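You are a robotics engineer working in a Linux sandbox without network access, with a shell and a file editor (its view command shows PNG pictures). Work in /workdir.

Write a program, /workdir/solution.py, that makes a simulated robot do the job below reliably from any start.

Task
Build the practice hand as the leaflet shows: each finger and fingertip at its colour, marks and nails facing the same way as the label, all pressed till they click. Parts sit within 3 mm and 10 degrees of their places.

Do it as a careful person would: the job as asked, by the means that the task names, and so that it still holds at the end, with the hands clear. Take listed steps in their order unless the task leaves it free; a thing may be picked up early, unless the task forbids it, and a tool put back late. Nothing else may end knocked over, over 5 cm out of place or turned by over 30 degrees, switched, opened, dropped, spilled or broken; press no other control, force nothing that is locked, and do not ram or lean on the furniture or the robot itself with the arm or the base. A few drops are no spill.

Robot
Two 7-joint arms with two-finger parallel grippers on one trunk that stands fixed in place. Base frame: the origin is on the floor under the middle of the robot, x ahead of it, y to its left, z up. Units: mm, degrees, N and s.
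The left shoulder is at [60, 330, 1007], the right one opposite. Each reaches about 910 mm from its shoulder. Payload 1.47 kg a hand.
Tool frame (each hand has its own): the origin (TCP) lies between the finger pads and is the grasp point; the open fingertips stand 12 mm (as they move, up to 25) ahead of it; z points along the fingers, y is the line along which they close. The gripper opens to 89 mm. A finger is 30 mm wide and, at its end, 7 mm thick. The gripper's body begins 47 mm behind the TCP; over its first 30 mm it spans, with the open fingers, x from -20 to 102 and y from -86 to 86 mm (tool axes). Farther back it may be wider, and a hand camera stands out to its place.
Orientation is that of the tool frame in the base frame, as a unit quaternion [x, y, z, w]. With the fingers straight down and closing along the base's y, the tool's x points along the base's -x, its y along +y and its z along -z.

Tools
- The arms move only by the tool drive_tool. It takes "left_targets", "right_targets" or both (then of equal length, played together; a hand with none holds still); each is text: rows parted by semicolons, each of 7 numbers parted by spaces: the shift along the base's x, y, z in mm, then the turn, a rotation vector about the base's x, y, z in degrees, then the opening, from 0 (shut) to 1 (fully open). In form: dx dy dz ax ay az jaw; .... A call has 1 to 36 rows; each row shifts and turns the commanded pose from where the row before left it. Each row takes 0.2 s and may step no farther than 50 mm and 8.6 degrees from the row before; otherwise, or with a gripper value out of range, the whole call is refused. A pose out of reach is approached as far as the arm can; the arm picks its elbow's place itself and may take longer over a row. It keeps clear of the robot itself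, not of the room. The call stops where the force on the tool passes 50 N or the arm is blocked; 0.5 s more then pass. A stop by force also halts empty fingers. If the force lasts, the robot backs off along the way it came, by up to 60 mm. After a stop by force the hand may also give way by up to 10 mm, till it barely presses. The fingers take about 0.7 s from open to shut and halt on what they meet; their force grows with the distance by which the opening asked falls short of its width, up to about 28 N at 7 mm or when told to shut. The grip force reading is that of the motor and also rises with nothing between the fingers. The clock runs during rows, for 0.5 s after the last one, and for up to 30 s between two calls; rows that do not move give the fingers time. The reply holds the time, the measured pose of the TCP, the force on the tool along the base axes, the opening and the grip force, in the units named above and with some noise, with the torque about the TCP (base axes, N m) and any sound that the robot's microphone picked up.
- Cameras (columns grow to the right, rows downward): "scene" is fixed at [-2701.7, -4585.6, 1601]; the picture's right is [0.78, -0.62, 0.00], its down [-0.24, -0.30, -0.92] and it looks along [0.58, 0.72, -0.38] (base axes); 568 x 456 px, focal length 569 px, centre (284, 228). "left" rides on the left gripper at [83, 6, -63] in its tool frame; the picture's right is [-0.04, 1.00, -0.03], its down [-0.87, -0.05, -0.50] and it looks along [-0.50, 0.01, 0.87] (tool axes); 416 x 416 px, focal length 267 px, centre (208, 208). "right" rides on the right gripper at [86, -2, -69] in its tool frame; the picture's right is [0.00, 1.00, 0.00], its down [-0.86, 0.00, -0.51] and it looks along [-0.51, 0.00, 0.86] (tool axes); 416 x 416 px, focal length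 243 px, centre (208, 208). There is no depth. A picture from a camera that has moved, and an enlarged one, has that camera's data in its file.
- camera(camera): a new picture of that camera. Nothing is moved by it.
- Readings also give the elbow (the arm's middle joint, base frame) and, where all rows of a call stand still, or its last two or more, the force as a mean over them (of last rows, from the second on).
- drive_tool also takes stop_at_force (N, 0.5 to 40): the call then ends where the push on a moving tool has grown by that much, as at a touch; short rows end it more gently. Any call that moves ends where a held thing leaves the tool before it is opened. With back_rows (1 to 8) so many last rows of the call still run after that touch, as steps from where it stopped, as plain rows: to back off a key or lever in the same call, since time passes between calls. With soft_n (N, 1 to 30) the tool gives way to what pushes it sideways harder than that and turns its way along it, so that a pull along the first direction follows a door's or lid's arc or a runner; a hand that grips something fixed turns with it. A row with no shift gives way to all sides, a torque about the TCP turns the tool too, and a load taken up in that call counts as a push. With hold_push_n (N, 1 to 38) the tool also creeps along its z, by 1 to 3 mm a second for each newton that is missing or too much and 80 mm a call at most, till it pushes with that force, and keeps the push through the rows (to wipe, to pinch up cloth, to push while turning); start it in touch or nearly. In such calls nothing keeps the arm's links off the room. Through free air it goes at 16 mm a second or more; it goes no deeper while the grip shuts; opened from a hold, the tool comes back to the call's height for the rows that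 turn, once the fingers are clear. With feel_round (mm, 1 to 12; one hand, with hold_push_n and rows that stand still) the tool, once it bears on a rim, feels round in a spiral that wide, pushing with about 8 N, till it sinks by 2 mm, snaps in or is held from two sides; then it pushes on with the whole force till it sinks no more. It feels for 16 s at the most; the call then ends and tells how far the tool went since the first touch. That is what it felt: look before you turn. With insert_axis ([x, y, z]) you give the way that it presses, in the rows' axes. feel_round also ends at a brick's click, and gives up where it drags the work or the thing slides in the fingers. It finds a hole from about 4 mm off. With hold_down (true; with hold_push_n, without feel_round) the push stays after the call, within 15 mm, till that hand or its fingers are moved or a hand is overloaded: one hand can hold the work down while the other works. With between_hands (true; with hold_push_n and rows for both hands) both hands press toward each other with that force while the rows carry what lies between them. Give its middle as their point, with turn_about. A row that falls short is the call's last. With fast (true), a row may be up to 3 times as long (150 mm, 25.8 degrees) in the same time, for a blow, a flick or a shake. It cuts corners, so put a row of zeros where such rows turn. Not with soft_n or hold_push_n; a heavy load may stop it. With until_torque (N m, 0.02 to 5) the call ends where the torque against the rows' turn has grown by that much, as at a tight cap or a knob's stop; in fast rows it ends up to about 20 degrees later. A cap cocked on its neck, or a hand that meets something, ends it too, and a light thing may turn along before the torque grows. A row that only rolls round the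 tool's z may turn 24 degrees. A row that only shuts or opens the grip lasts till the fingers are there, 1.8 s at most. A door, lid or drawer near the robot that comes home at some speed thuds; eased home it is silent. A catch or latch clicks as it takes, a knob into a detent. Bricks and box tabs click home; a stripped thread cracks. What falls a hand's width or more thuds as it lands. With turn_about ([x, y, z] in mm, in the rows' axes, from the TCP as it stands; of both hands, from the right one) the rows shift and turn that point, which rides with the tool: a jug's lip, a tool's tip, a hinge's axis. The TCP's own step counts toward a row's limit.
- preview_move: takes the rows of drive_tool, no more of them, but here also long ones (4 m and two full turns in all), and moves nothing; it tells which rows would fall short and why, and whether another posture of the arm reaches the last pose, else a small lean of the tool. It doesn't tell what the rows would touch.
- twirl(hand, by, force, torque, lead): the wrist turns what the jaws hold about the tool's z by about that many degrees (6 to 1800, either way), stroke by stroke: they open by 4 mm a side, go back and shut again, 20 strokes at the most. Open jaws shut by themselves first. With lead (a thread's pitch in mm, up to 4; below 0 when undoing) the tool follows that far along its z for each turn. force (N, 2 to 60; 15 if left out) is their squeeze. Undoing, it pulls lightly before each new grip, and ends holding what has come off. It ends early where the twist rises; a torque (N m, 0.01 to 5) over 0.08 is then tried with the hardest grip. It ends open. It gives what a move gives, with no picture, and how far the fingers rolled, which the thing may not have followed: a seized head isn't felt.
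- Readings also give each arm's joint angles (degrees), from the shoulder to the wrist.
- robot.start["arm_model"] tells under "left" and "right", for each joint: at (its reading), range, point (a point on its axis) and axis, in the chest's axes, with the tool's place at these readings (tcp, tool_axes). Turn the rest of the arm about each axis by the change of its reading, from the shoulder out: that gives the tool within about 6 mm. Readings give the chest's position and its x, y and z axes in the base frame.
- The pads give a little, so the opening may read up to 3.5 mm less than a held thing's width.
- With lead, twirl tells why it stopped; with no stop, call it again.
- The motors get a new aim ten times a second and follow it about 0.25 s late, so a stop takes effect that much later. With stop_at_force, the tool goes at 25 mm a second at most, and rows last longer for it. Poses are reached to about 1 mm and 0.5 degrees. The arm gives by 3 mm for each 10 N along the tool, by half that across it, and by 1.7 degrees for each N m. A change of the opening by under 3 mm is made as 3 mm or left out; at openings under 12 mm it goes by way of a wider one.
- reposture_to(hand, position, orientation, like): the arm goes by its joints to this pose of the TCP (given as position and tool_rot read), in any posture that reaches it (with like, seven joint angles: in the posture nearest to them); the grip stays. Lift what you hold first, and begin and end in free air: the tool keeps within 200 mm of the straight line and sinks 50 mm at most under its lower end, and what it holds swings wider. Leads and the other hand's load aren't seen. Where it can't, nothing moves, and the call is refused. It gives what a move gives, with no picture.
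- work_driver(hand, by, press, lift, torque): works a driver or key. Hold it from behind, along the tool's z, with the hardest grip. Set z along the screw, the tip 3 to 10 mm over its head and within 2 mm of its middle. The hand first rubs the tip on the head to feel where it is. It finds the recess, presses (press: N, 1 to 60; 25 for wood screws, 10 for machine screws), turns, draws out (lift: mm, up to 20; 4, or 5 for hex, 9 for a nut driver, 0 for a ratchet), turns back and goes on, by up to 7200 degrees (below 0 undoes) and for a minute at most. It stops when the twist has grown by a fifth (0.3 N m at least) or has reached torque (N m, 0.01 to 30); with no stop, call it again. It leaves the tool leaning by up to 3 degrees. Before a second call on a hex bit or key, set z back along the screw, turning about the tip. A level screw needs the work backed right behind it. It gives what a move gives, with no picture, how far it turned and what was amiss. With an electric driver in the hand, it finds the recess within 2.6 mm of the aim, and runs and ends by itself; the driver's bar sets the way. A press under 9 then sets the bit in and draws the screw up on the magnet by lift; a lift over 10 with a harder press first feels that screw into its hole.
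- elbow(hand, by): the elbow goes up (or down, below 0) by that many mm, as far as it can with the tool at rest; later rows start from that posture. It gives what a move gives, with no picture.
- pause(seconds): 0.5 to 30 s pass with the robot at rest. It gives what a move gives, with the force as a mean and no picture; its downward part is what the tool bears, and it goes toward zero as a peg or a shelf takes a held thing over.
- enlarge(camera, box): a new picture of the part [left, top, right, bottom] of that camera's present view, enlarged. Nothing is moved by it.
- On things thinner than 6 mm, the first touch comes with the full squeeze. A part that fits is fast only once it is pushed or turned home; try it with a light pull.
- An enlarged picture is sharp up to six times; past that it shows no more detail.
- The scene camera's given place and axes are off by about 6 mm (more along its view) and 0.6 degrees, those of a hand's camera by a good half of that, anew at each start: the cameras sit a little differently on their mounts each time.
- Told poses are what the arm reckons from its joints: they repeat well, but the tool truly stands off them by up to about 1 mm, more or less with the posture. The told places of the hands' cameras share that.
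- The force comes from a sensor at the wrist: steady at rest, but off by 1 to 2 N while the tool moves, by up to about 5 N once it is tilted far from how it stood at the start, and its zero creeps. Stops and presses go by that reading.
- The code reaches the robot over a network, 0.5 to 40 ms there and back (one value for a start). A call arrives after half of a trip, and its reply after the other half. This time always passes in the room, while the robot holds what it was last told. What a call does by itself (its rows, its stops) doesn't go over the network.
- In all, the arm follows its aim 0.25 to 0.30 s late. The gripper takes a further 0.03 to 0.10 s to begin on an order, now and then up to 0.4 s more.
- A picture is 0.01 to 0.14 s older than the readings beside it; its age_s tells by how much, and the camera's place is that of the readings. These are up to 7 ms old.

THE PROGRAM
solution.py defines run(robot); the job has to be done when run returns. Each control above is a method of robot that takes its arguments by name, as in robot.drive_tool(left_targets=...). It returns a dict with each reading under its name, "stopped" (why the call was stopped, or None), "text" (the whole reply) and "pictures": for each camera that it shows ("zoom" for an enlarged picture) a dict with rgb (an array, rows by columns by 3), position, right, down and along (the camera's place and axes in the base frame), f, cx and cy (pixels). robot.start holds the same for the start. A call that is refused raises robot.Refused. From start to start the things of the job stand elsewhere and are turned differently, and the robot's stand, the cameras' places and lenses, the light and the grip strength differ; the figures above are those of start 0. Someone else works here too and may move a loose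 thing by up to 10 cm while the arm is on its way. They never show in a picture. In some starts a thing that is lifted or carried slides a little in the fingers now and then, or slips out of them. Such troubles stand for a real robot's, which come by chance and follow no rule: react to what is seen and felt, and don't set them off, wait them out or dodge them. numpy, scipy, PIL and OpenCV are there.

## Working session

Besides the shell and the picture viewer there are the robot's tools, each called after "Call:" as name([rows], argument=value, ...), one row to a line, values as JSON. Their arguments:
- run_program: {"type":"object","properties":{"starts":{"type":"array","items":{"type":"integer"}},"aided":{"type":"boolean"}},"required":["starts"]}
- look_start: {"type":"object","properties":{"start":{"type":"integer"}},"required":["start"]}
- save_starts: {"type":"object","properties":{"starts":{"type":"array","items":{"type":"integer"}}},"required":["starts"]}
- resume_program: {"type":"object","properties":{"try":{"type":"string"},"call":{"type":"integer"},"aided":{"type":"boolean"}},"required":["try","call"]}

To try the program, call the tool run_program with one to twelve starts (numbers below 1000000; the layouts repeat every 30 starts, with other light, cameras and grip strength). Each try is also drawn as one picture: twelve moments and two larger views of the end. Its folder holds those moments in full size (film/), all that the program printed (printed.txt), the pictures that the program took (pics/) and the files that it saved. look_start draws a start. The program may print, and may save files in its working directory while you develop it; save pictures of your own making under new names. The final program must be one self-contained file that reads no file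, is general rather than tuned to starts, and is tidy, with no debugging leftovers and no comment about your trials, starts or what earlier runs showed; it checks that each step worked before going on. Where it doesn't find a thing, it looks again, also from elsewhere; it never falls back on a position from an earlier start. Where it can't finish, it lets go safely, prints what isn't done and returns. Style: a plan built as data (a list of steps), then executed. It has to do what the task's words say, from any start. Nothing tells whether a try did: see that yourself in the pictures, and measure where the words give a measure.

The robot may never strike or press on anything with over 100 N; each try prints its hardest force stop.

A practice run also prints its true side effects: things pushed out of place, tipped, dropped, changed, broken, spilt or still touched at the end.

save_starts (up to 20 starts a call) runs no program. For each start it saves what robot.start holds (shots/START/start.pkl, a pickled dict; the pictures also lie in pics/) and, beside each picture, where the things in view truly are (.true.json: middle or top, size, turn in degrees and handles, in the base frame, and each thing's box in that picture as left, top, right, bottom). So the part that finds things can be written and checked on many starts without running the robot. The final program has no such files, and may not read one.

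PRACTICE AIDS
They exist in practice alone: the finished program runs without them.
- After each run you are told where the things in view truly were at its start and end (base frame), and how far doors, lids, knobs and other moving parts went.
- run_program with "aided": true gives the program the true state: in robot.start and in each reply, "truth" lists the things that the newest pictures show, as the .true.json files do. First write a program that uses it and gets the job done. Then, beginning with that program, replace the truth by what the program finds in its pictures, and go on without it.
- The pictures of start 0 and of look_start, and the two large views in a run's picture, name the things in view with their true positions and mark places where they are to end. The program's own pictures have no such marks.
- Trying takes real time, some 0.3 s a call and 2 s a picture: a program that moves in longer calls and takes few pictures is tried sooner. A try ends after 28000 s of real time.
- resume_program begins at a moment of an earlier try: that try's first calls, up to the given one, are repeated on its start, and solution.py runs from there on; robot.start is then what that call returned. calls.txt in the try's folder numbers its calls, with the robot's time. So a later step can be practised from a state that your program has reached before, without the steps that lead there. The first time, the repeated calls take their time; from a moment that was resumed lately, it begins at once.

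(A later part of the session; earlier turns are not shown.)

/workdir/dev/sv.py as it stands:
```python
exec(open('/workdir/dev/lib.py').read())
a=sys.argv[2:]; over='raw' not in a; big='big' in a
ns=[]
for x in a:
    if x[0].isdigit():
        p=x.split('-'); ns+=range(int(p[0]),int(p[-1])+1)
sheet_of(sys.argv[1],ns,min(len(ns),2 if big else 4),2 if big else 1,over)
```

```bash
cd /workdir && cat src/m_build.py
```

```text
# ---------------------------------------------------------------- taking, inserting and pressing

TRIES = 36


class Builder(Explorer):

    def __init__(self, robot):
        super().__init__(robot)
        self.stand_drawn_by, self.tried = np.zeros(3), []

    def fit_part(self, name):
        """Brings a part to its place and presses it home, coming back from setbacks."""
        part, self.tried = self.scene.things[name], []
        for _ in range(TRIES):
            try:
                (self.deliver if self.hold else self.take)(part)
                self.tried.append(self.goal)
            except Setback as setback:
                print(f'{name}: {setback}')
                self.tried.append(self.goal)
                self.recover()
            if part.fitted:
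                return
        raise Lost(f'the {name} would not go home')

    def recover(self):
        """Gets the busy hand clear, and finds what has left its grip."""
        side, tool = self.busy, self.arms.tool(self.busy)
        self.arms.shift(side, 20 * UP, 5, stop_at_force=15)
        self.unwind(Room(self.scene.relief()))
        try:
            self.check_hold()
        except Setback:
            part, self.scene.held, self.hold = self.scene.held, None, None
            self.hunt(part, tool[:3, 3])

    def take(self, part):
        arms, scene = self.arms, self.scene
        if part.pose is None:
            self.hunt(part, part.home[:3, 3])
        if part.kind == 'palm' and not part.upright:
            for thing in part.base, part:
                self.hunt(thing, thing.middle)
        side, grip, room = self.line_up(part)
        T = part.pose @ grip.pose
        arms.set_jaw(side, room.widest(T, grip.width))
        self.lower_round(side, T, grip, room)
        if not 0.6 * grip.width < arms.set_jaw(side, 0) < grip.width + 6:
            arms.set_jaw(side, room.widest(T, grip.width))
            raise Setback('the grip missed it')
        scene.held, self.hold = part, Hold(side, Grip(invert(part.pose) @ arms.tool(side), arms.opening(side)))
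        self.measure(self.look_at_load(), sag=0.6)
        self.hold.slack = 8 if part.lying else 1
        at_home = np.all(np.less(apart(part.pose, part.home), (part.depth / 3, 10)))
        if at_home and self.press(arms.clicks) or arms.shift(side, 15 * UP, 4, stop_at_force=14) and at_home:
            self.let_go(part.home)
            part.fitted = True
        else:
            arms.shift(side, 25 * UP, 10)
            self.check_hold()

    def line_up(self, part):
        """Hovers over the part till a fresh look bears out the chosen grip."""
        arms, scene, sightings, least = self.arms, self.scene, 0, CONFIRMED
        for _ in range(7):
            route = Route(scene, part, self.tried)
            if not route.exists():
                self.make_way(part)
                raise Setback('there was no room to take it')
            side, grip = route.first_grip({side: arms.tool(side) for side in SIDES})
            T = part.pose @ grip.pose
            top = place(part.pose, part.hull)[:, 2].max() - point(T, 25 * UP)[2]
            hover = within_reach(side, shifted(T, (top + 20 + part.shape.radius / 2) * UP))
            there = side == self.busy and max(apart(arms.tool(side), hover)) < 25
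            if not (there and sightings):
                self.travel(side, hover, route.room.widest(hover, grip.width, 40))
            if sightings > (0 if there else 2):
                arms.slide(side, hover, 5, stop_at_force=6)
                return side, grip, route.room
            sightings += 1
            if not scene.confirm(part, [self.look(side, around(part.middle, part.shape.radius + 22))], least):
                sightings, least = 0, least / 2
                self.review(part.middle)
                self.hunt(part, part.middle)
        raise Setback('it does not keep still')

    def lower_round(self, side, T, grip, room):
        """Lowers the open pads round a part. Where they are to end just over the ground, they feel for it."""
        arms = self.arms
        gap = room.headroom(T, grip.width, grip.width + 5) + (finger_reach(arms.jaw[side]) - finger_reach(grip.width)) * T[2, 2]
        touch = self.feel_down(side, T, beyond=gap + 2.5 if gap < 4 else 0)
        if touch is not None and touch + gap > 4:
            arms.shift(side, 20 * UP, 5)
            self.review(T[:3, 3])
            self.goal = T
            raise Setback('the pads met something on their way down')
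        arms.slide(side, T if touch is None else shifted(T, (touch + gap) * UP), 2, still=1)

    def feel_down(self, side, T, beyond, slow=6):
        """Lowers the tool to that pose and so far beyond. Tells how high over the pose it touched, if it did."""
        arms, start = self.arms, self.arms.commanded(side)
        heights = np.minimum([30, slow, -beyond], start[2, 3] - T[2, 3])
        stops = [start, *shifted(T, heights[:, None] * UP)]
        if arms.drive(side, [P for A, B, step in zip(stops, stops[1:], (5, 5, 1.5)) for P in glide(side, A, B, step)], stop_at_force=3.5):
            return arms.tool(side)[2, 3] - T[2, 3]

    def look_at_load(self, *more):
        side = self.hold.side
        return self.look(side, np.vstack([place(self.arms.tool(side), self.load(side) * 1.2), *more]))

    def measure(self, view, sag=4):
        """Notes how the held part sits in the pads. One view hardly tells a sag from a shift, so the likely sag is given."""
        scene, hold, expected = self.scene, self.hold, view.load[0].pose
        pivot = point(expected, point(hold.grip.pose, 12 * UP) * UP)
        swung = pose(pivot, turn(np.r_[-130:-20:10, 30:140:10][:, None] * view.tool[:3, 1])) @ shifted(expected, -pivot)
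        covers = scene.covers(scene.held, [view])
        T, score = scene.settle(scene.held, expected, [view], covers, (sag, hold.slack, 1, 8, 8, 4),
                                axes(view.tool[:3, 1], UP), trust=0.025, rivals=swung)
        if score > (0.12 if max(apart(T, expected)) < 12 else 0.25) + min(agreement(scene.held, expected, [view], covers), 0):
            hold.grip, view.load[0].pose = replace(hold.grip, pose=invert(T) @ view.tool), T

    def deliver(self, part):
        """Takes the held part to its next stop."""
        scene, clicks = self.scene, self.arms.clicks
        kind, stop = Route(scene, part, self.tried).next_stop(self.hold.side, self.hold.grip)
        if kind is None:
            return self.lay_aside()
        if kind in ('start', 'spot'):
            return self.set_down(stop)
        base = part.base if kind == 'home' else scene.things[kind]
        seat = invert(base.pose) @ stop
        self.insert(base, seat, force=10 if kind == 'home' else 6)
        if kind != 'home':
            self.let_go(base.pose @ seat)
            return scene.confirm(part, self.look_around(part.middle, part.shape.radius + 30, 2))
        clicked = self.press(clicks)
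        self.let_go(part.home)
        part.fitted = clicked
        if not clicked:
            raise Setback('it did not click')

    def set_down(self, stop):
        side, planned = self.hold.side, self.hold.grip.pose
        self.travel(side, shifted(stop @ planned, 30 * UP))
        self.measure(self.look_at_load())
        if max(apart(planned, self.hold.grip.pose)) > 8:
            raise Setback('it has shifted in the grip')
        for _ in range(2):
            touch = self.feel_down(side, stop @ self.hold.grip.pose, beyond=8, slow=10) or 0
            self.check_hold()
            if touch < 4:
                break
        if touch > 12:
            self.scene.note_litter(stop[:3, 3])
            raise Setback('its place is taken')
        self.let_go(stop)

    def lay_aside(self):
        """Lets the held part down onto a free spot, however it sits in the pads."""
        scene, side = self.scene, self.hold.side
        spots = free_spots(scene, Room(scene.relief()), 30)
        spot = min(spots or [scene.held.middle], key=lambda spot: max(norm(spot - SHOULDER[side]), 700))
        T = spun(bearing(spot - SHOULDER[side]), spot + max(finger_reach(0), self.load(side)[:, 2].max()) * UP) @ pose(R=TOOL_DOWN)
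        self.travel(side, shifted(T, 60 * UP))
        self.feel_down(side, T, beyond=25, slow=30)
        self.let_go(self.arms.tool(side) @ invert(self.hold.grip.pose))

    def insert(self, base, seat, force):
        """Puts the held part into a seat on the base, with no more than that force."""
        arms, scene, hold, part = self.arms, self.scene, self.hold, self.scene.held
        side, clicks = hold.side, arms.clicks
        # Held by its wrist, the palm fills most of the camera's view.
        blind = part.kind == 'palm' and not part.upright

        def tool_at(height, spin=0):
            return shifted(base.pose @ seat @ spun(spin) @ hold.grip.pose, height * UP)

        def look_at_base():
            view = self.look(side, around(point(base.pose, seat[:3, 3]), 110))
            return view, scene.confirm(scene.whole(base), [view], CONFIRMED - 0.05)

        planned = tool_at(0)
        self.travel(side, tool_at(part.depth + (20 if blind else 60)))
        afar, seen = look_at_base()
        if blind and (not seen or max(apart(planned, tool_at(0))) > 6):
            self.set_down(part.pose)
            raise Setback(f'the {base.name} is not where it was')
        if not seen and not self.look_for(scene.whole(base), base.middle):
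            self.lay_aside()
            self.hunt(scene.whole(base), base.middle)
        if not self.hold or max(apart(planned, tool_at(0))) > 8:
            raise Setback(f'the {base.name} has moved')
        self.travel(side, tool_at(part.depth + 14))
        near = self.look_at_load(around(point(base.pose, seat[:3, 3]), 30 if part.round else 65))
        self.measure(near)
        if not blind:
            scene.refine(base, [near, afar])
        if max(apart(planned, tool_at(0))) > 10:
            raise Setback('it has shifted in the grip')
        spin = (0, 0, 5, -5)[hold.misses % 4]
        arms.slide(side, tool_at(part.depth + 5, spin), 3, stop_at_force=6)
        self.feel_down(side, tool_at(0, spin), beyond=2, slow=30)
        inside = np.clip(arms.tool(side)[2, 3] - (3 if part.round else 9), tool_at(min(0.72 * part.depth, 10))[2, 3], tool_at(part.depth)[2, 3])
        if arms.tool(side)[2, 3] < tool_at(0.55 * part.depth)[2, 3] or self.ease_in(inside, force):
            return
        arms.drive(side, hold_push_n=force, feel_round=4, insert_axis=DOWNWARD)
        sunk = self.ease_in(inside, force)
        look_at_base()
        if arms.clicks == clicks and (not sunk or norm((arms.tool(side) - tool_at(0))[:2, 3]) > 5 + hold.slack / 2):
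            hold.misses += 1
            arms.shift(side, part.depth * UP, 3)
            raise Setback('it would not go in')

    def ease_in(self, height, force):
        """Pushes down and gives way sideways. Tells whether the tool gets below that height."""
        self.check_hold()
        self.arms.bear_down(self.hold.side, force, soft=1)
        self.check_hold()
        return self.arms.tool(self.hold.side)[2, 3] < height

    def press(self, clicks):
        """Presses harder and harder till the part clicks, or slides in the pads. Tells whether it has clicked."""
        arms, side = self.arms, self.hold.side
        lowest = (self.scene.held.home @ self.hold.grip.pose)[2, 3] - 4
        for force in (16, 25, 32, 38):
            self.check_hold()
            if arms.clicks == clicks and arms.tool(side)[2, 3] > lowest:
                arms.bear_down(side, force, soft=2)
        return arms.clicks > clicks

    def let_go(self, T):
        """Leaves the held part at that pose, and draws the hand clear of it."""
        arms, scene, part, side = self.arms, self.scene, self.scene.held, self.hold.side
        tool = arms.tool(side)
        arms.set_jaw(side, Room(scene.relief()).widest(tool, self.hold.grip.width))
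        part.pose, scene.held, self.hold = T, None, None
        top = place(T, part.hull)[:, 2].max() - point(tool, 25 * UP)[2]
        arms.shift(side, (top + 15) * UP if part.round else -50 * tool[:3, 2], 10, still=1)

    def push(self, stroke):
        """Pushes a thing along the table, and tells how far it went."""
        arms, scene, side, thing, before = self.arms, self.scene, stroke.side, stroke.thing, stroke.thing.middle
        self.travel(side, shifted(stroke.start, 35 * UP), opening=0)
        touch = self.feel_down(side, stroke.start, beyond=0)
        if touch is None or touch < 3:
            # The arm gives under the load, so a second go makes up for what the first fell short.
            any(arms.slide(side, shifted(stroke.end, (0 if touch is None else touch + 1) * UP), 2.5, stop_at_force=22) for _ in range(2))
            scene.put(thing, shifted(thing.pose, stroke.by + (arms.tool(side) - stroke.end)[:3, 3] * [1, 1, 0]))
            arms.shift(side, -18 * unit(stroke.by), 4, stop_at_force=10)
        arms.shift(side, 30 * UP, 5, stop_at_force=10)
        self.hunt(scene.whole(thing), thing.middle)
        return thing.middle - before

    def make_way(self, part):
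        """Where no grip takes the part home: looks afresh, then pushes the stand or something else to a better place."""
        scene = self.scene

        def helps(stroke):
            thing = part if stroke.thing.flat else stroke.thing
            before, thing.pose = thing.pose, shifted(thing.pose, stroke.by)
            exists, thing.pose = Route(scene, part).exists(), before
            return exists

        def overhang(shifts):
            distance = norm((scene.things['stand'].middle + shifts - part.middle)[:, :2])
            return np.maximum([120 - distance, 2 * (norm(self.stand_drawn_by + shifts) - 60)], 0).sum(0)

        self.review(part.middle)
        self.hunt(part, part.middle)
        route = Route(scene, part)
        if route.exists():
            return
        if np.isinf(route.put[1]).all():
            self.draw_stand_near(self.spare_reach(np.zeros((1, 3)))[0] + 15)
        elif strokes := sorted(islice(push_strokes(scene, loosening_pushes(scene, part)), 30), key=lambda stroke: max(stroke.rise, 10.5)):
            self.push(next(filter(helps, strokes[:10]), strokes[0]))
        else:
            self.shift_stand(overhang)

    def shift_stand(self, fault):
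        """Pushes the stand as long as a shift lessens the fault, which is given as a function of shifts."""
        stand = self.scene.things['stand']
        for _ in range(4):
            shifts = np.vstack([np.zeros(3), free_shifts(self.scene, stand, 44)])
            faults = fault(shifts)
            pushes = [(stand, shifts[k]) for k in np.argsort(faults + norm(shifts) / 4) if faults[k] < faults[0] - 7]
            if not (stroke := next(push_strokes(self.scene, pushes[:40]), None)):
                return
            self.stand_drawn_by += self.push(stroke)

    def spare_reach(self, shifts):
        """How much reach is left over the farthest fingertip's place, for each of these shifts of the stand."""
        # Beside the fingers, the tool has to stand off the thumb and cannot lean back.
        tops = place(self.scene.things['palm'].home, [SOCKETS[colour] + (FINGER_LENGTH[colour] + 45) * UP - 14 * EX * (colour == 'red')
                                                      for colour in COLOURS])
        tools = pose(tops + shifts[:, None], TOOL_DOWN)
        return np.max([posture(side, tools).spare for side in SIDES], 0).reshape(len(shifts), -1).min(1)

    def draw_stand_near(self, least_spare=5):
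        """Pushes the stand toward the robot: a little for ease, and further only to have that much reach to spare."""
        def fault(shifts):
            spare, drawn = self.spare_reach(shifts), norm(self.stand_drawn_by + shifts)
            return np.maximum([15 - spare, 6 * (least_spare - spare), 2 * (drawn - 38)], 0).sum(0)

        self.shift_stand(fault)

    def put_stand_back(self):
        self.shift_stand(lambda shifts: np.maximum(norm(self.stand_drawn_by + shifts) - 36, 0))

    def inspect(self):
        """Looks at the finished hand from three sides."""
        scene = self.scene
        hand = scene.whole(scene.things['stand'])
        views = self.look_around(hand.middle, 130, 3, tilt=45)
        scene.confirm(hand, views)
        for part in scene.members(hand)[1:]:
            T, score = scene.settle(part, part.home, views, scene.covers(part, views), trust=0.05)
            distance, angle = apart(T, part.home)
            # A finger's ends hardly show between palm and tip, so its tip tells where it sits.
            if score < FAINT or angle > 60 or distance > 4 and part.kind != 'finger':
                print(f'The {part.name} clicked, but it does not look right in its place.')

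    def withdraw(self):
        """Puts down what is still held, and takes the hands clear."""
        if self.hold:
            with suppress(Setback, Lost):
                self.lay_aside()
        if self.busy:
            with suppress(Setback, Lost):
                self.travel(self.busy, PARKED[self.busy])


# ---------------------------------------------------------------- the job

ORDER = ('teal', 'yellow', 'red', 'pink', 'purple')
PLAN = [
    ('survey',),
    ('find_parts',),
    ('draw_stand_near',),
    ('fit_part', 'palm'),
    *(('fit_part', f'{colour} finger') for colour in ORDER),
    *(('fit_part', f'{colour} tip') for colour in ORDER),
    ('put_stand_back',),
    ('inspect',),
]


def run(robot):
    builder = Builder(robot)
    for number, (step, *arguments) in enumerate(PLAN):
        try:
            getattr(builder, step)(*arguments)
        except (Lost, Setback, robot.Refused) as trouble:
            print(f'Stopped: {trouble}. Not done:', ', '.join(' '.join(step).replace('_', ' ') for step in PLAN[number:]))
            break
    builder.withdraw()
```

```bash
cd /workdir && cat src/k_arms.py src/l_look.py
```

```text
# ---------------------------------------------------------------- driving the arms

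MOST_ROWS = 36
DOWNWARD = [0, 0, -1]


class Setback(Exception):
    """Something went otherwise than planned; a new look and a new try may mend it."""


class Lost(Exception):
    """The job cannot go on."""


class Arms:
    """The robot's controls, in terms of poses."""

    def __init__(self, robot):
        self.robot, self.reading = robot, robot.start
        self.jaw = {side: self.opening(side) for side in SIDES}
        self.lens = {side: View(robot.start['pictures'][side]) for side in SIDES}
        self.mount = {side: invert(self.tool(side)) @ self.lens[side].told for side in SIDES}
        self.correction = dict.fromkeys(SIDES, np.eye(4))
        self.aim = {side: self.tool(side) for side in SIDES}
        self.clicks, self.knocks, self.pushing = 0, 0, False

    def tool(self, side):
        return pose(self.reading[f'{side}_position'], Rotation.from_quat(self.reading[f'{side}_tool_rot']).as_matrix())

    def opening(self, side):
        return self.reading[f'{side}_opening']

    def commanded(self, side):
        """The pose from which the next rows count. The tool comes to rest a little off it."""
        aim, tool = self.aim[side], self.tool(side)
        return halfway(aim, tool) if max(apart(aim, tool)) < 1.3 else tool

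    def drive(self, side, poses=(), still=2, **options):
        """Runs through the poses, a row each, and then stands still for some rows. Tells why it stopped, if it did."""
        poses = list(poses)
        poses += [poses[-1] if poses else self.commanded(side)] * still
        while poses:
            track = np.array([self.commanded(side)] + poses)
            turns = rotvec(track[1:, :3, :3] @ track[:-1, :3, :3].swapaxes(1, 2))
            rows = np.column_stack([np.diff(track[:, :3, 3], axis=0), turns])
            parts = np.maximum(norm(rows[:, :3]) / 49, norm(turns) / 8.5).astype(int) + 1
            if parts.max() > 3:
                return 'off its way'
            count = np.searchsorted(parts.cumsum(), MOST_ROWS, 'right')
            rows = np.repeat((rows / parts[:, None])[:count], parts[:count], 0)
            text = ';'.join(' '.join(f'{value:.3f}' for value in (*row, self.jaw[side] / FULL_OPENING)) for row in rows)
            self.reading = self.robot.drive_tool(**{f'{side}_targets': text}, **options)
            self.aim[side], self.pushing = track[count], 'hold_push_n' in options
            self.clicks += any('heard' in line and 'snap' in line for line in self.reading['text'].splitlines())
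            self.knocks += any(word in str(self.reading['stopped']) for word in ('its limit', 'blocked'))
            if self.reading['stopped'] or 'out of reach' in self.reading['text']:
                return self.reading['stopped'] or 'out of reach'
            del poses[:count]

    def bear_down(self, side, force, soft):
        """Pushes down with that force, giving way to any sideways push that is more than soft."""
        self.drive(side, still=13, hold_push_n=force, soft_n=soft, insert_axis=DOWNWARD)

    def slide(self, side, goal, step, **options):
        return self.drive(side, glide(side, self.tool(side), goal, step), **options)

    def shift(self, side, by, step, **options):
        return self.slide(side, shifted(self.tool(side), by), step, **options)

    def set_jaw(self, side, opening):
        # A push lasts beyond its call, and would throw the hand down as the pads let go.
        if self.pushing:
            self.bear_down(side, 3, soft=2)
        self.jaw[side] = min(opening, FULL_OPENING)
        self.drive(side, still=3)
        return self.opening(side)

    def joints(self, side):
        return np.array(self.reading[f'{side}_joint angles'])

    def wound_up(self, side):
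        """Whether the arm is far from its usual posture, or where it may flip into another one."""
        joints = self.joints(side)
        return abs(posture(side, self.tool(side)).joints[0] - joints).max() > 45 or wrist_tipping(joints) or joints[3] < STRAIGHT_ELBOW

    def reposture(self, side, T, joints):
        """Takes the arm by its joints to that pose and posture. Tells whether it went."""
        with suppress(self.robot.Refused):
            self.reading = self.robot.reposture_to(hand=side, position=T[:3, 3].tolist(), like=joints.tolist(),
                                                   orientation=Rotation.from_matrix(T[:3, :3]).as_quat().tolist())
            return not self.reading['stopped']
        return False

    def aimed(self, side, target, distance, azimuth, tilt, yaw):
        """The tool's pose from which its camera has the target in the open part of its picture."""
        sight = heading(azimuth) * np.sin(np.radians(tilt)) - UP * np.cos(np.radians(tilt))
        R = axes(sight, heading(yaw)) @ axes(self.mount[side][:3, :3] @ (0, -0.21, 1), EX).T
        return pose(target - sight * distance - R @ self.mount[side][:3, 3], R)

    def picture(self, side, points=None):
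        """A view from that hand's camera, enlarged to these points if any are given."""
        lens = self.lens[side]
        lens.camera = self.tool(side) @ self.mount[side] @ self.correction[side]
        at = np.array([(0, 0), lens.size]) if points is None else np.clip(lens.project(points), 0, lens.size)
        half = int(np.clip(np.ptp(at, axis=0).max(), lens.size[0] / 6, lens.size[0]) / 2)
        middle = np.clip((at.min(0) + at.max(0)) / 2, half, lens.size - half).astype(int)
        reply = self.robot.enlarge(camera=side, box=np.append(middle - half, middle + half).tolist())
        picture = reply['pictures']['zoom']
        return View(picture, side, camera_pose(picture) @ invert(self.mount[side]), self.opening(side), self.correction[side])


# ---------------------------------------------------------------- getting about and looking

ROUGH_TABLE, MOST_KNOCKS = 760, 3
PARKED = {side: pose((330, 420 * np.sign(SHOULDER[side][1]), 1120), TOOL_DOWN) for side in SIDES}
# Views over all that the arms reach: x and y looked at, distance, bearing and tilt of the look, yaw of the tool.
LOOKOUTS = {'left': [(660, 40, 440, -45, 18, 45), (620, 200, 440, -100, 12, -95),
                     (680, 330, 450, 60, 20, 0), (660, 400, 440, 0, 10, 70)],
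            'right': [(660, -300, 350, 60, 18, 0), (680, -130, 350, -60, 18, 75),
                      (660, -20, 350, 45, 18, -60), (640, -220, 350, 0, 5, -30)]}


@dataclass
class Hold:
    """A part in a hand, how far it may have slid across its axis, and how often it has failed to go in."""
    side: str
    grip: Grip
    slack: float = 1
    misses: int = 0


def around(centre, radius):
    return centre + radius * unit(lattice(*[(-1, 0, 1)] * 3))


class Explorer:
    """Moves one arm at a time clear of everything, and keeps the scene up to date."""

    def __init__(self, robot):
        self.arms = Arms(robot)
        self.scene = self.hold = self.busy = self.goal = None
        self.white = {}

    def survey(self):
        arms, views = self.arms, []
        for side in SIDES:
            arms.jaw[side] = FULL_OPENING
            arms.shift(side, (PARKED[side] - arms.tool(side))[2, 3] * UP, 40)
            arms.reposture(side, PARKED[side], posture(side, PARKED[side]).joints[0])
            arms.slide(side, PARKED[side], 40)
        for side in SIDES:
            own = []
            for x, y, *look in LOOKOUTS[side]:
                arms.slide(side, within_reach(side, arms.aimed(side, np.array([x, y, ROUGH_TABLE]), *look)), 40)
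                own.append(arms.picture(side))
            arms.slide(side, PARKED[side], 40)
            self.white[side] = table_colour(own, ROUGH_TABLE)
            views += [classified(view, self.white[side], ROUGH_TABLE) for view in own]
        arms.correction, table = calibrate(views, ROUGH_TABLE)
        self.scene = Scene(table)
        self.scene.take_in(views)

    def load(self, side):
        """Points on what that hand holds, in the tool's frame."""
        if self.hold and self.hold.side == side:
            return place(invert(self.hold.grip.pose), self.scene.held.shape.corners[::7, 0])
        return np.zeros((1, 3))

    def bulk(self, side, opening=None):
        """The openings between which the hand moves if it is to take on that one, and its load."""
        now = self.arms.opening(side)
        return sorted([now, now if opening is None else opening]), self.load(side)

    def past_edge(self, tools):
        """How far a held part would be, at each of these poses, beyond where the table catches it if it slips."""
        return bool(self.hold) * np.maximum(40 - self.scene.inland[cells(tools[:, :3, 3])], 0)

    def travel(self, side, goal, opening=None, room=None):
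        """Takes the tool over everything to that pose, once the other arm is out of the way. The pads move only up there."""
        arms, room = self.arms, room or Room(self.scene.relief())
        if self.busy == OTHER[side]:
            self.travel(self.busy, PARKED[self.busy], room=room)
        self.busy = side
        self.goal = goal = within_reach(side, goal)
        if np.any(np.greater(apart(arms.tool(side), goal), (90, 15))):
            self.unwind(room)
        start, (openings, load) = arms.tool(side), self.bulk(side, opening)
        way, stopped = [start], None
        if norm((goal - start)[:2, 3]) > 10 or apart(start, goal)[1] > 10 or np.ptp(openings) > 3:
            way = max((room.way(side, [start, *vias, goal], openings, load) for vias in ([], [drawn_in(side, start), drawn_in(side, goal)])),
                      key=lambda way: min(posture(side, way).ease().min(), -3))
        over_start, over_goal = (shifted(end, (over - end)[2, 3] * UP) for end, over in ((start, way[0]), (goal, way[-1])))
        if over_start[2, 3] > start[2, 3] + 2:
            stopped = arms.slide(side, over_start, 20, still=0)
        if not stopped:
            if np.ptp(openings) > 3:
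                arms.set_jaw(side, opening)
            across = [T for A, B in zip([way[0], *way], way) for T in glide(side, A, B, 30)]
            stopped = arms.drive(side, [*across, way[-1], *glide(side, over_goal, goal, 10)])
        if arms.knocks > MOST_KNOCKS:
            raise Lost('the arm keeps meeting things that the cameras did not show')
        self.check_hold()
        if stopped or max(apart(arms.tool(side), goal)) > 12:
            raise Setback(f'the {side} arm did not get there ({stopped})')

    def unwind(self, room):
        """Where the busy arm is wound up: takes it into its usual posture, by the first of some ways that is clear."""
        arms, side = self.arms, self.busy
        if not arms.wound_up(side):
            return
        if (lack := 30 - room.spare(side, arms.tool(side)[None], *self.bulk(side))[0]) > 5:
            arms.shift(side, lack * UP, 15)
        share, joints = np.linspace(0, 1, 25)[1:, None], arms.joints(side)
        ends = posture(side, within_reach(side, shifted(drawn_in(side, arms.tool(side)), lattice([0], [0], (0, 80, 160, 260))))).joints
        ways = [joints + share * (end - joints) + np.sin(np.pi * share) * bow * np.eye(7)[1] for bow in (0, -15, 15, -30, 30) for end in ends]
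        merits = [np.minimum(room.spare(side, tools, *self.bulk(side)), 20) - self.past_edge(tools) / 10
                  for tools in (tool_poses(side, way) for way in ways)]
        way = ways[np.sum(merits, 1).argmax()]
        legs = np.array([leg[-1] for leg in np.array_split(way, abs(way[-1] - joints).max() // 50 + 1)])
        all(arms.reposture(side, T, leg) for T, leg in zip(tool_poses(side, legs), legs))

    def check_hold(self):
        if self.hold and self.arms.opening(self.hold.side) < self.hold.grip.width - 6:
            raise Setback(f'the {self.scene.held.name} is no longer in the grip')

    def look(self, side, points):
        view = classified(self.arms.picture(side, points), self.white[side], self.scene.table)
        if self.hold:
            view.load = [replace(self.scene.held, pose=view.tool @ invert(self.hold.grip.pose))]
        return view

    def look_around(self, centre, radius, count, tilt=27):
        """Views of a place from several sides."""
        side = min(SIDES, key=lambda side: norm(centre - SHOULDER[side]) - 60 * (side == self.busy))
        if self.hold:
            side = self.hold.side
        azimuth, yaw, distance = lattice(range(0, 360, 20), range(0, 360, 20), (280, 360, 440)).T
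        tools, room = self.arms.aimed(side, centre, distance[:, None], azimuth, tilt, yaw), Room(self.scene.relief())
        eyes = point(tools, self.arms.mount[side][:3, 3])
        sights = eyes[:, None] + (centre - eyes)[:, None] * np.linspace(0, 0.6, 25)[:, None]
        clear = np.min([posture(side, tools).ease(), room.headroom(tools, FULL_OPENING, FULL_OPENING, 11) - 25,
                        room.arm_headroom(side, tools), room.clearance(tools, self.load(side), 14) - 20], 0)
        if clear.max() < -15:
            raise Setback('there is no room to look there')
        cost = 10 * np.maximum(-np.minimum(clear, room.above(sights, 14)), 0) + np.where(clear < -15, np.inf, 0)
        cost += 5 * self.past_edge(tools)
        cost, views = cost + norm(lean_and_yaw(tools)[0]) + distance / 3 + RANDOM.uniform(0, 8, len(tools)), []
        for _ in range(count):
            k = np.argmin(cost + abs(twist(side, tools) - twist(side, self.arms.tool(side))) / 5)
            self.travel(side, tools[k], None if self.hold else FULL_OPENING, room)
            views.append(self.look(side, around(centre, radius)))
            cost += 2 * np.maximum(100 - abs((azimuth - azimuth[k] + 180) % 360 - 180), 0)
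        return views

    def review(self, centre):
        """Looks afresh at all that lies around a point."""
        scene, views = self.scene, self.look_around(centre, 170, 4)
        for thing in scene.known():
            if (thing.flat or not thing.fitted) and norm((thing.middle - centre)[:2]) < (170 if thing.flat else 90):
                scene.locate(scene.whole(thing), views, thing.middle)
        for view in views:
            scene.carve(view)

    def look_for(self, thing, centre):
        spot = np.append(centre[:2], self.scene.table)
        return self.scene.locate(thing, self.look_around(spot, 110 + thing.shape.radius, 3), spot)

    def hunt(self, thing, centre):
        """Looks for a thing around a point, once more after a look at its neighbours, and then all over the table."""
        scene, centre = self.scene, np.append(centre[:2], self.scene.table)
        spots = zone_grid(150, scene.table).reshape(-1, 3)
        for count, spot in enumerate([centre, centre, *sorted(spots[scene.at_hand(spots)], key=lambda spot: norm(spot - centre))]):
            with suppress(Setback):
                if count == 1:
                    self.review(centre)
                if self.look_for(thing, spot):
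                    return
        raise Lost(f'the {thing.name} is nowhere to be seen')

    def find_parts(self):
        scene = self.scene
        rack = scene.things['rack']
        for thing in rack, scene.things['stand'], scene.things['palm']:
            if thing.pose is None:
                self.hunt(thing, np.append(ZONE.mean(0), scene.table))
        views = [view for x in (-105, 105) for view in self.look_around(point(rack.pose, (x, 0, 0)), 155, 3)]
        parts = [thing for thing in scene.things.values() if thing.round]
        for part in parts + parts:
            scene.find(part, views)
        scene.confirm(rack, views)
        for part in parts:
            if part.pose is None:
                with suppress(Lost):
                    self.hunt(part, rack.middle)
```

```bash
cd /workdir && cat src/i_room.py src/j_plan.py
```

```text
# ---------------------------------------------------------------- room for the arm

# The gripper's body, its neck, the block at its back and the camera, as boxes in the tool's frame.
BODY = np.array([((-20, -50, -78), (30, 50, -47)), ((-38, -48, -170), (40, 48, -79)), ((-60, -18, -122), (-38, 18, -80)),
                 ((30, -24, -100), (102, 28, -52)), ((102, -24, -96), (110, 28, -64))])


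def hull_points(boxes, step):
    """Points on the boxes' faces, but for the faces that look along y, which always stand upright."""
    points = []
    for low, high in boxes:
        grid = lattice(*(np.linspace(a, b, int(np.ceil((b - a) / step)) + 1) for a, b in zip(low, high)))
        points.append(grid[((grid == low) | (grid == high))[:, ::2].any(1)])
    return np.concatenate(points).astype(np.float32)


@cache
def gripper_points(width, opening):
    """Points on the gripper as it moves between two openings, in groups by the gap that they keep sideways."""
    shut, wide = finger_boxes(width), finger_boxes(opening)
    shut[:, 0, 1], shut[:, 1, 1] = np.minimum(shut, wide)[:, 0, 1], np.maximum(shut, wide)[:, 1, 1]
    return [(hull_points(BODY, 14), 7), (hull_points(shut[4:], 8), 4), (hull_points(shut[:4], 4), 1)]


class Room:
    """The free space above a map of heights."""

    def __init__(self, relief):
        self.relief, self.grown = relief, {}

    def above(self, points, gap):
        """How far each set of points lies above all that is within that gap of it."""
        if gap not in self.grown:
            self.grown[gap] = cv2.dilate(self.relief, disc(gap) if gap < 10 else np.ones((2 * gap, 2 * gap), np.uint8))
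        return (points[..., 2] - self.grown[gap][cells(points)]).min(-1)

    def clearance(self, poses, points, gap):
        """The same for these points as they are carried by each of the poses."""
        batches = np.array_split(poses.reshape(-1, 4, 4), poses.size // 1600 + 1)
        return np.concatenate([self.above(place(batch, points), gap) for batch in batches]).reshape(poses.shape[:-2])

    def headroom(self, tools, width, opening, more=0):
        """How far the gripper could sink from each of these poses."""
        return np.min([self.clearance(tools, points, gap + more) - gap // 4
                       for points, gap in gripper_points(round(width), round(opening))], 0)

    def arm_headroom(self, side, tools):
        arm = posture(side, tools)
        forearm = arm.wrist[:, None] - arm.forearm[:, None] * np.arange(0, 250, 60)[:, None]
        points = np.concatenate([place(tools, lattice([0], [0], (-200, -247, -290))), forearm], 1)
        return np.minimum(self.above(points, 26) - 55, self.above(points, 48) - 38)

    def widest(self, T, width, most=16):
        """The opening with which to go round something of that width at this pose."""
        least = min(self.headroom(T, width, width + 5), 1) - 0.3
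        return next(min(width + more, FULL_OPENING) for more in (most, 8 + most / 2, 16, 12, 9, 7, 5)
                    if more == 5 or self.headroom(T, width, min(width + 2 * more - 5, 110)) >= least)

    def spare(self, side, tools, openings, load):
        """How far a travelling arm and its load could sink from each of these poses."""
        return np.min([self.headroom(tools, *openings, 11), self.clearance(tools, load, 14), self.arm_headroom(side, tools) + 10], 0)

    def way(self, side, stops, openings, load):
        """Tool poses through these stops, raised so that the gripper and its load pass over everything."""
        path = np.concatenate([stops[:1]] + [glide(side, A, B, 24) for A, B in zip(stops, stops[1:])])
        for _ in range(2):
            z = path[:, 2, 3] + np.maximum(14 - self.spare(side, path, openings, load), 0)
            for _ in range(len(z)**2):
                z[1:-1] = np.maximum(z[1:-1], (z[:-2] + z[2:]) / 2)
            path[:, 2, 3] = z
            path = within_reach(side, path)
        return path


# ---------------------------------------------------------------- how to hold a part, and where to change the hold

EYE, SIGHT = (85, 0, -66), np.linspace(0.12, 0.8, 12)[:, None]


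@dataclass
class Grip:
    """The tool's pose in a part's frame, the part's width between the pads, and what speaks against this hold."""
    pose: np.ndarray
    width: float
    cost: float = 0


def side_grips(width, span, spins, leans, depths, lows):
    """Holds across a part's axis, which the pads must cover somewhere within the span.

    The tool is spun about that axis and leans from it. Its pads reach so low, and some depth past the axis."""
    spin, lean, depth, low = lattice(spins, leans, depths, lows).T
    R, reach = turn(lean[:, None] * EY) @ TOOL_DOWN, finger_reach(width)
    pad_end = np.column_stack([15 * abs(R[:, 0, 0]) - depth, 0 * depth, low - 15 * R[:, 2, 0]])
    poses = spun(spin) @ pose(pad_end - reach * R[:, :, 2], R)
    x, _, z = np.moveaxis(place(invert(poses), lattice([0], [0], np.arange(*span))), -1, 0)
    covered = ramp(np.min([15 - abs(x), reach - z, z - reach + 38], 0), -1, 3).sum(1)
    return [Grip(T @ flip, width, 6 / length) for flip in spun([0, 180]) for T, length in zip(poses, covered) if length > 2.5]


def grips(part):
    """Holds for the part when it stands, the usual ones for it as it lies now, and further ones for tight places."""
    up, further = bearing(part.pose[2, :3]), []
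    if part.kind == 'palm':
        standing = side_grips(29, (84, 112), (0, 180), (0, 8, 16, 25, 35), [20], [88])
        # The palm is carried best with the camera high up and well away from it.
        lying = [replace(grip, cost=grip.cost + 30 * np.clip(0.86 - grip.pose[2, 0], 0, 0.2))
                 for lean, depth in product((45, 52, 60, 75, 90, 105, 120), (3, 7, 11))
                 for grip in side_grips(56, (0, 26), [90 * np.sign(up)], [lean], [depth], [below_flare(lean, depth)])]
    else:
        length = 17 if part.kind == 'tip' else part.shape.high[2] - 9
        lows = (1.5, 6) if part.kind == 'tip' else (length - 24, length - 11)
        standing = side_grips(17, (0, length), range(0, 360, 15), (0, 10, 20, 32, 44, 56), (15, 7), lows)
        lows = (1.5, length - 8) + ((-1, -3) if part.kind == 'tip' else (length / 2 - 7, length - 18))
        lying = side_grips(17, (0, length), [up], (30, 37, 45, 52, 60), (6.5, 4), lows)
        further = side_grips(17, (0, length), up + np.arange(-18, 19, 9), (30, 37, 45, 52, 60, *range(70, 151, 10)),
                             (6.5, 4), np.arange(-22.5, length - 4, 4))
        ends = part.shape.low[2], part.shape.high[2]
        further += [Grip(spun(up + lean, np.mean(ends) * UP) @ pose((finger_reach(np.ptp(ends)) - depth, aside, 0), axes(-EX, sign * EY)),
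                         np.ptp(ends), 4 - depth / 5 + abs(aside) / 10)
                    for lean, depth, aside, sign in product((0, 20, -20, 35, -35), (6, 3), (0, 9, -9), (1, -1))]

    def clears_body(grip):
        points = place(invert(grip.pose), part.hull)[:, None]
        return not np.all((points > BODY[:, 0] - 3) & (points < BODY[:, 1] + 3), -1).any()

    return [list(filter(clears_body, group)) for group in ((standing, [], []) if part.upright else (standing, lying, further))]


def below_flare(lean, depth):
    """How low the pads must reach on the palm's wrist for their upper edge to stay below its flare."""
    lean = np.radians(lean)
    return 27 - 30 * np.sin(lean) - max(0, (4.5 + depth) / np.tan(lean))


def free_spots(scene, room, radius, count=7):
    """Places near the stand that are level within that radius and have the most room around them."""
    grid = zone_grid(1, 0)
    grid[..., 2] = room.relief
    level = (cv2.morphologyEx(room.relief, cv2.MORPH_GRADIENT, disc(1)) < 1) & (scene.inland > 0)
    low = room.relief < scene.table + BOARD_THICKNESS + 1
    level, low = (cv2.distanceTransform(area.astype(np.uint8), cv2.DIST_L2, 3)[::5, ::5] for area in (level & low, low))
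    grid, inland = grid[::5, ::5], scene.inland[::5, ::5]
    merit = (np.minimum(low, 70) - norm(grid - scene.things['stand'].middle) / 12 - abs(reach_to(grid) - 560) / 5
             - np.maximum(110 - inland, 0) / 2 - 1000 * ((level < radius) | (inland < 32 + radius)))
    spots = []
    while len(spots) < count and merit.max() > -500:
        spots.append(grid[np.unravel_index(merit.argmax(), merit.shape)])
        merit[norm(grid - spots[-1]) < 70] = -1000
    return spots


class Route:
    """The cheapest ways for a part from where it is to its home, with stops at which the hold is changed.

    Tool poses cost more for each time that they have been tried."""

    def __init__(self, scene, part, tried=()):
        self.part, self.tried, self.room = part, tried, Room(scene.relief([part]))
        self.kinds, self.stops = map(np.array, zip(('start', part.pose), ('home', part.home), *self.stopovers(scene)))
        self.drop = np.select([self.kinds == 'stand', self.kinds == 'spot'], [10, 3.5])
        standing, lying, further = grips(part)
        many = 400 if part.kind == 'finger' else 100
        self.grips = lying + self.best(standing, 1, many) + (self.best(further, 0, 120) if lying else self.best(standing, 0, many))
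        self.put, self.take = self.costs(self.grips)
        toll = 5 + norm(self.stops[:, :3, 3] - part.home[:3, 3]) / 500 + 12 * (self.kinds == 'palm')
        toll[:2] = 30, 0
        self.rest = np.where(self.kinds == 'home', 0, 1000.0)
        for _ in range(4):
            self.onward = (self.put + self.rest[:, None, None]).min(0)
            self.rest = np.minimum(self.rest, toll + (self.take + self.onward).min((1, 2), initial=np.inf))

    def stopovers(self, scene):
        """Free spots on the table, and the holes or the peg that keep the part upright, either way round."""
        part, rests = self.part, []
        if not part.upright:
            R = turn(-bearing(part.pose[:3, 2]) * UP) @ part.pose[:3, :3]
            rests.append(axes(EX, R[:, 0]) if part.round else R)
        if part.kind == 'tip':
            rests.append(np.eye(3))
        outline = part.shape.corners[::7, 0]
        for R, spot in product(rests, free_spots(scene, self.room, 42 if part.kind == 'palm' else 18)):
            T = spun(range(0, 360, 30), spot) @ pose(-R @ (0, 0, part.shape.middle[2]), R)
            T = shifted(T, -scene.gap(part, T)[:, None] * UP)
            yield from (('spot', stop) for stop in T[self.room.clearance(T, outline, 9) > -0.5])
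        if part.kind == 'palm':
            yield from (('stand', stop) for stop in part.home @ spun((0, 180)))
        if part.kind == 'finger':
            for name, holes in ('rack', RACK_HOLES), ('palm', sorted(set(SOCKETS.values()) - {part.seat})):
                T = np.array([scene.things[name].pose @ spun(spin, hole) for hole, spin in product(holes, (0, 180))])
                yield from ((name, stop) for stop in T[self.room.above(T[:, None, :3, 3], 11) > -3])

    def best(self, grips, stop, count):
        """So many grips that are cheap at this stop, with the tool turned in as many ways as may be."""
        cost = self.costs(grips, [stop])[1, 0].min(1)
        grips = [grips[k] for k in np.argsort(cost) if cost[k] < np.inf]
        rank = crowding(9.1 * np.reshape([grip.pose[:3, 1:3] for grip in grips], (-1, 6)) + 10.5)
        return [grips[k] for k in np.argsort(np.sort(cost)[:len(rank)] + rank / 2)[:count]]

    def costs(self, grips, stops=slice(None), grace=0):
        """What it costs to put the part down, and to take it up: at each stop, with each grip, by each hand."""
        tools = self.stops[stops, None] @ np.reshape([grip.pose for grip in grips], (-1, 4, 4))
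        widths, own = np.reshape([(grip.width, grip.cost) for grip in grips], (-1, 2)).T
        lean = np.degrees(np.arccos(-tools[..., 2, 2].clip(-1, 1)))
        cost = np.full((2, *lean.shape, 2), np.inf)
        for width in set(widths):
            stop, grip = np.nonzero((widths == width) & (lean < 64 + 2 * grace) & (abs(tools[..., 2, 1]) < 0.35))
            if not len(stop):
                continue
            T, drop, at_home = tools[stop, grip], self.drop[stops][stop], self.kinds[stops][stop] == 'home'
            tight, roomy = (self.room.headroom(T, width, width + 5 - 2 * grace, more) - 0.5 for more in (0, 3))
            base = own[grip] + (lean[stop, grip] / 50)**2 + at_home * lean[stop, grip] / 5
            base += np.maximum(-tight, 0) / 5 + 1.5 * (roomy < np.minimum(tight, 0) - 1)
            sights = point(T, EYE)[:, None] * SIGHT + self.stops[stops][stop, None, :3, 3] * (1 - SIGHT)
            base += 1.5 * (self.room.above(sights, 4) < -12)
            for before in self.tried:
                base += 2.5 * np.exp(-(norm((T - before)[:, :2, 3]) / 30)**2 - 3 * np.square(T - before)[:, :3, :3].sum((1, 2)))
            base = np.where([tight < -drop - grace * (drop > 0), tight < 0], np.inf, base)
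            for k, side in enumerate(SIDES):
                arm, above, higher = (posture(side, shifted(T, height * UP)) for height in (0, 22, 60))
                ease = np.minimum(arm.ease(grace), above.ease(grace))
                ease[self.room.arm_headroom(side, T) < -3 * grace] = -1
                strain = 2 * np.exp(-abs(ease) / 20) + np.maximum(-higher.spare, 0) / 3 + wrist_tipping(arm.joints)
                cost[:, stop, grip, k] = base + np.where(ease < 0, np.inf, strain)
        return cost

    def exists(self):
        return (self.take[0] + self.onward).min(initial=np.inf) < 1000

    def first_grip(self, tools):
        """The hand and the grip to begin with. Of equals, that is best which a tool is nearest to."""
        totals = self.take[0] + self.onward
        for (g, grip), (k, side) in product(enumerate(self.grips), enumerate(SIDES)):
            distance, angle = apart(tools[side], self.stops[0] @ grip.pose)
            totals[g, k] += min(angle / 20, 1.5) if distance < 150 else 1.5
        g, k = np.unravel_index(totals.argmin(), totals.shape)
        return SIDES[k], self.grips[g]

    def next_stop(self, side, grip):
        """The kind and the pose of the stop to go to with this hold, which is never quite as it was planned; or no kind."""
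        totals = self.costs([grip], grace=2)[0, :, 0, SIDES.index(side)] + self.rest
        return self.kinds[totals.argmin()] if totals.min() < np.inf else None, self.stops[totals.argmin()]


# ---------------------------------------------------------------- how to push a thing along the table

HIGHEST_PUSH = 16


def free_shifts(scene, thing, longest):
    """The level shifts that take the thing neither into one that won't give way nor to the table's edge."""
    shifts = heading(np.arange(0.0, 360, 10))[:, None] * np.arange(4, longest + 1, 4)[:, None]
    points = place(thing.pose, thing.shape.corners[::3, 0])
    room = Room(scene.relief([other for other in scene.known() if other.lying] + scene.members(thing)))
    moved = points + shifts[:, :, None]
    free = room.above(moved, 1) > min(room.above(points, 1), 0) - 3
    free &= scene.inland[cells(moved)].min(-1) > min(scene.inland[cells(points)].min(), 45 if thing.round else 25)
    return shifts[np.minimum.accumulate(free, 1)]


def loosening_pushes(scene, part):
    """Things to push and their shifts, roughly those first that leave the part with the most room."""
    neighbours = [thing for thing in scene.known([part])
                  if thing.lying and norm(thing.middle - part.middle) < thing.shape.radius + part.shape.radius]
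    pushes, gains = [], []
    for thing in neighbours + [scene.things['rack'] if part.upright and part.round else part]:
        crowd = cv2.GaussianBlur(np.float32(scene.relief([thing]) > scene.table + BOARD_THICKNESS + 3), None, 14)
        points, shifts = place(thing.pose, thing.hull), free_shifts(scene, thing, 20 if thing.flat else 40)
        for by in shifts[norm(shifts) > 14]:
            pushes.append((thing, by))
            gains.append(np.mean(crowd[cells(points)] - crowd[cells(points + by)]) + RANDOM.normal(0, 0.03))
    return [pushes[k] for k in np.argsort(gains)[::-1]]


@dataclass
class Stroke:
    """A push of a thing by the shut pads of a hand, which go from the start to the end and meet it that high up."""
    thing: Thing
    by: np.ndarray
    side: str
    start: np.ndarray
    end: np.ndarray
    rise: float


def push_stroke(scene, thing, by, crowded, cleared):
    """The lowest stroke that fits the room with and without the thing in it, or None. The bare stand is pushed by its peg."""
    points, way, strokes = place(thing.pose, thing.shape.corners[:, 0]), unit(by), {}
    centre, offsets = (points.mean(0), (0, -0.6, 0.6)) if thing.round else (thing.middle, [0])
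    if scene.members(thing) == [scene.things['stand']]:
        points = points[points[:, 2] > scene.things['palm'].home[2, 3]]
        points = np.vstack([points, points - 18 * UP])
    along, across, height = (points - centre).dot(axes(UP, way)).T
    for side, yaw, lean, offset in product(SIDES, range(0, 360, 90), (0, 10, 20, 30, -20, -30, -40), offsets):
        # The tool leans toward its shoulder, or away from the stand.
        toward = SHOULDER[side] if lean >= 0 else scene.things['stand'].middle
        R = turn(lean * unit(np.cross(centre - toward, UP))) @ turn((bearing(way) + yaw) * UP) @ TOOL_DOWN
        half_length, half_width = (8, 15) if yaw % 180 else (15, 8)
        slope, beside = R[:, 2] @ way / R[2, 2], abs(across - offset * half_width)
        met = (along - (height - height.min()) * slope)[beside < beside.min() + half_width].min()
        touching = centre + axes(UP, way) @ (met - half_length, offset * half_width, height.min()) - finger_reach(0) * R[:, 2]
        path = pose(touching + way * np.linspace(-16, norm(by), 20)[:, None], R)
        if crowded.headroom(path[0], 0, 0, 3) < 2 - HIGHEST_PUSH:
            continue
        rise = 2 - min(cleared.headroom(path, 0, 0, 1).min(), crowded.headroom(path[0], 0, 0, 3),
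                       crowded.clearance(path[0], hull_points(BODY, 14), 22), 0)
        path = shifted(path, rise * (UP + way * np.linspace(0, max(slope, 0), 20)[:, None]))
        # Pads whose leading edge passes over a flat thing's rim press it down, and then it sticks.
        rise += thing.flat * 2 * half_length * max(R[:, 2] @ way, 0)
        if rise < HIGHEST_PUSH and posture(side, shifted(path, 40 * UP)).ease().min() > 0 and crowded.arm_headroom(side, path).min() > 0:
            cost = rise + (abs(lean) + half_length) / 10 + 3 * abs(offset) + abs(twist(side, path[0])) / 200
            strokes[cost] = Stroke(thing, by, side, path[0], path[-1], rise)
    return strokes[min(strokes)] if strokes else None


def push_strokes(scene, pushes):
    """Strokes for those of these pushes that there is room for."""
    room = cache(lambda *but: Room(scene.relief(but)))
    return filter(None, (push_stroke(scene, thing, by, room(), room(*scene.members(thing))) for thing, by in pushes))
```

```bash
cd /workdir && export OMP_NUM_THREADS=1 && python3 dev/sv.py 039_start128 70-73 && ls runs/039_start128 | head -30
```

```text
calls.txt
film
film.png
log.txt
pics
printed.txt
s_palm.pkl
s_pink_finger.pkl
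s_purple_finger.pkl
s_red_finger.pkl
s_teal_finger.pkl
s_teal_tip.pkl
s_yellow_finger.pkl
solution.py
trace.txt
v001.pkl
v002.pkl
v003.pkl
v004.pkl
v005.pkl
v006.pkl
v007.pkl
v008.pkl
v009.pkl
v010.pkl
v011.pkl
v012.pkl
v013.pkl
v014.pkl
v015.pkl
```

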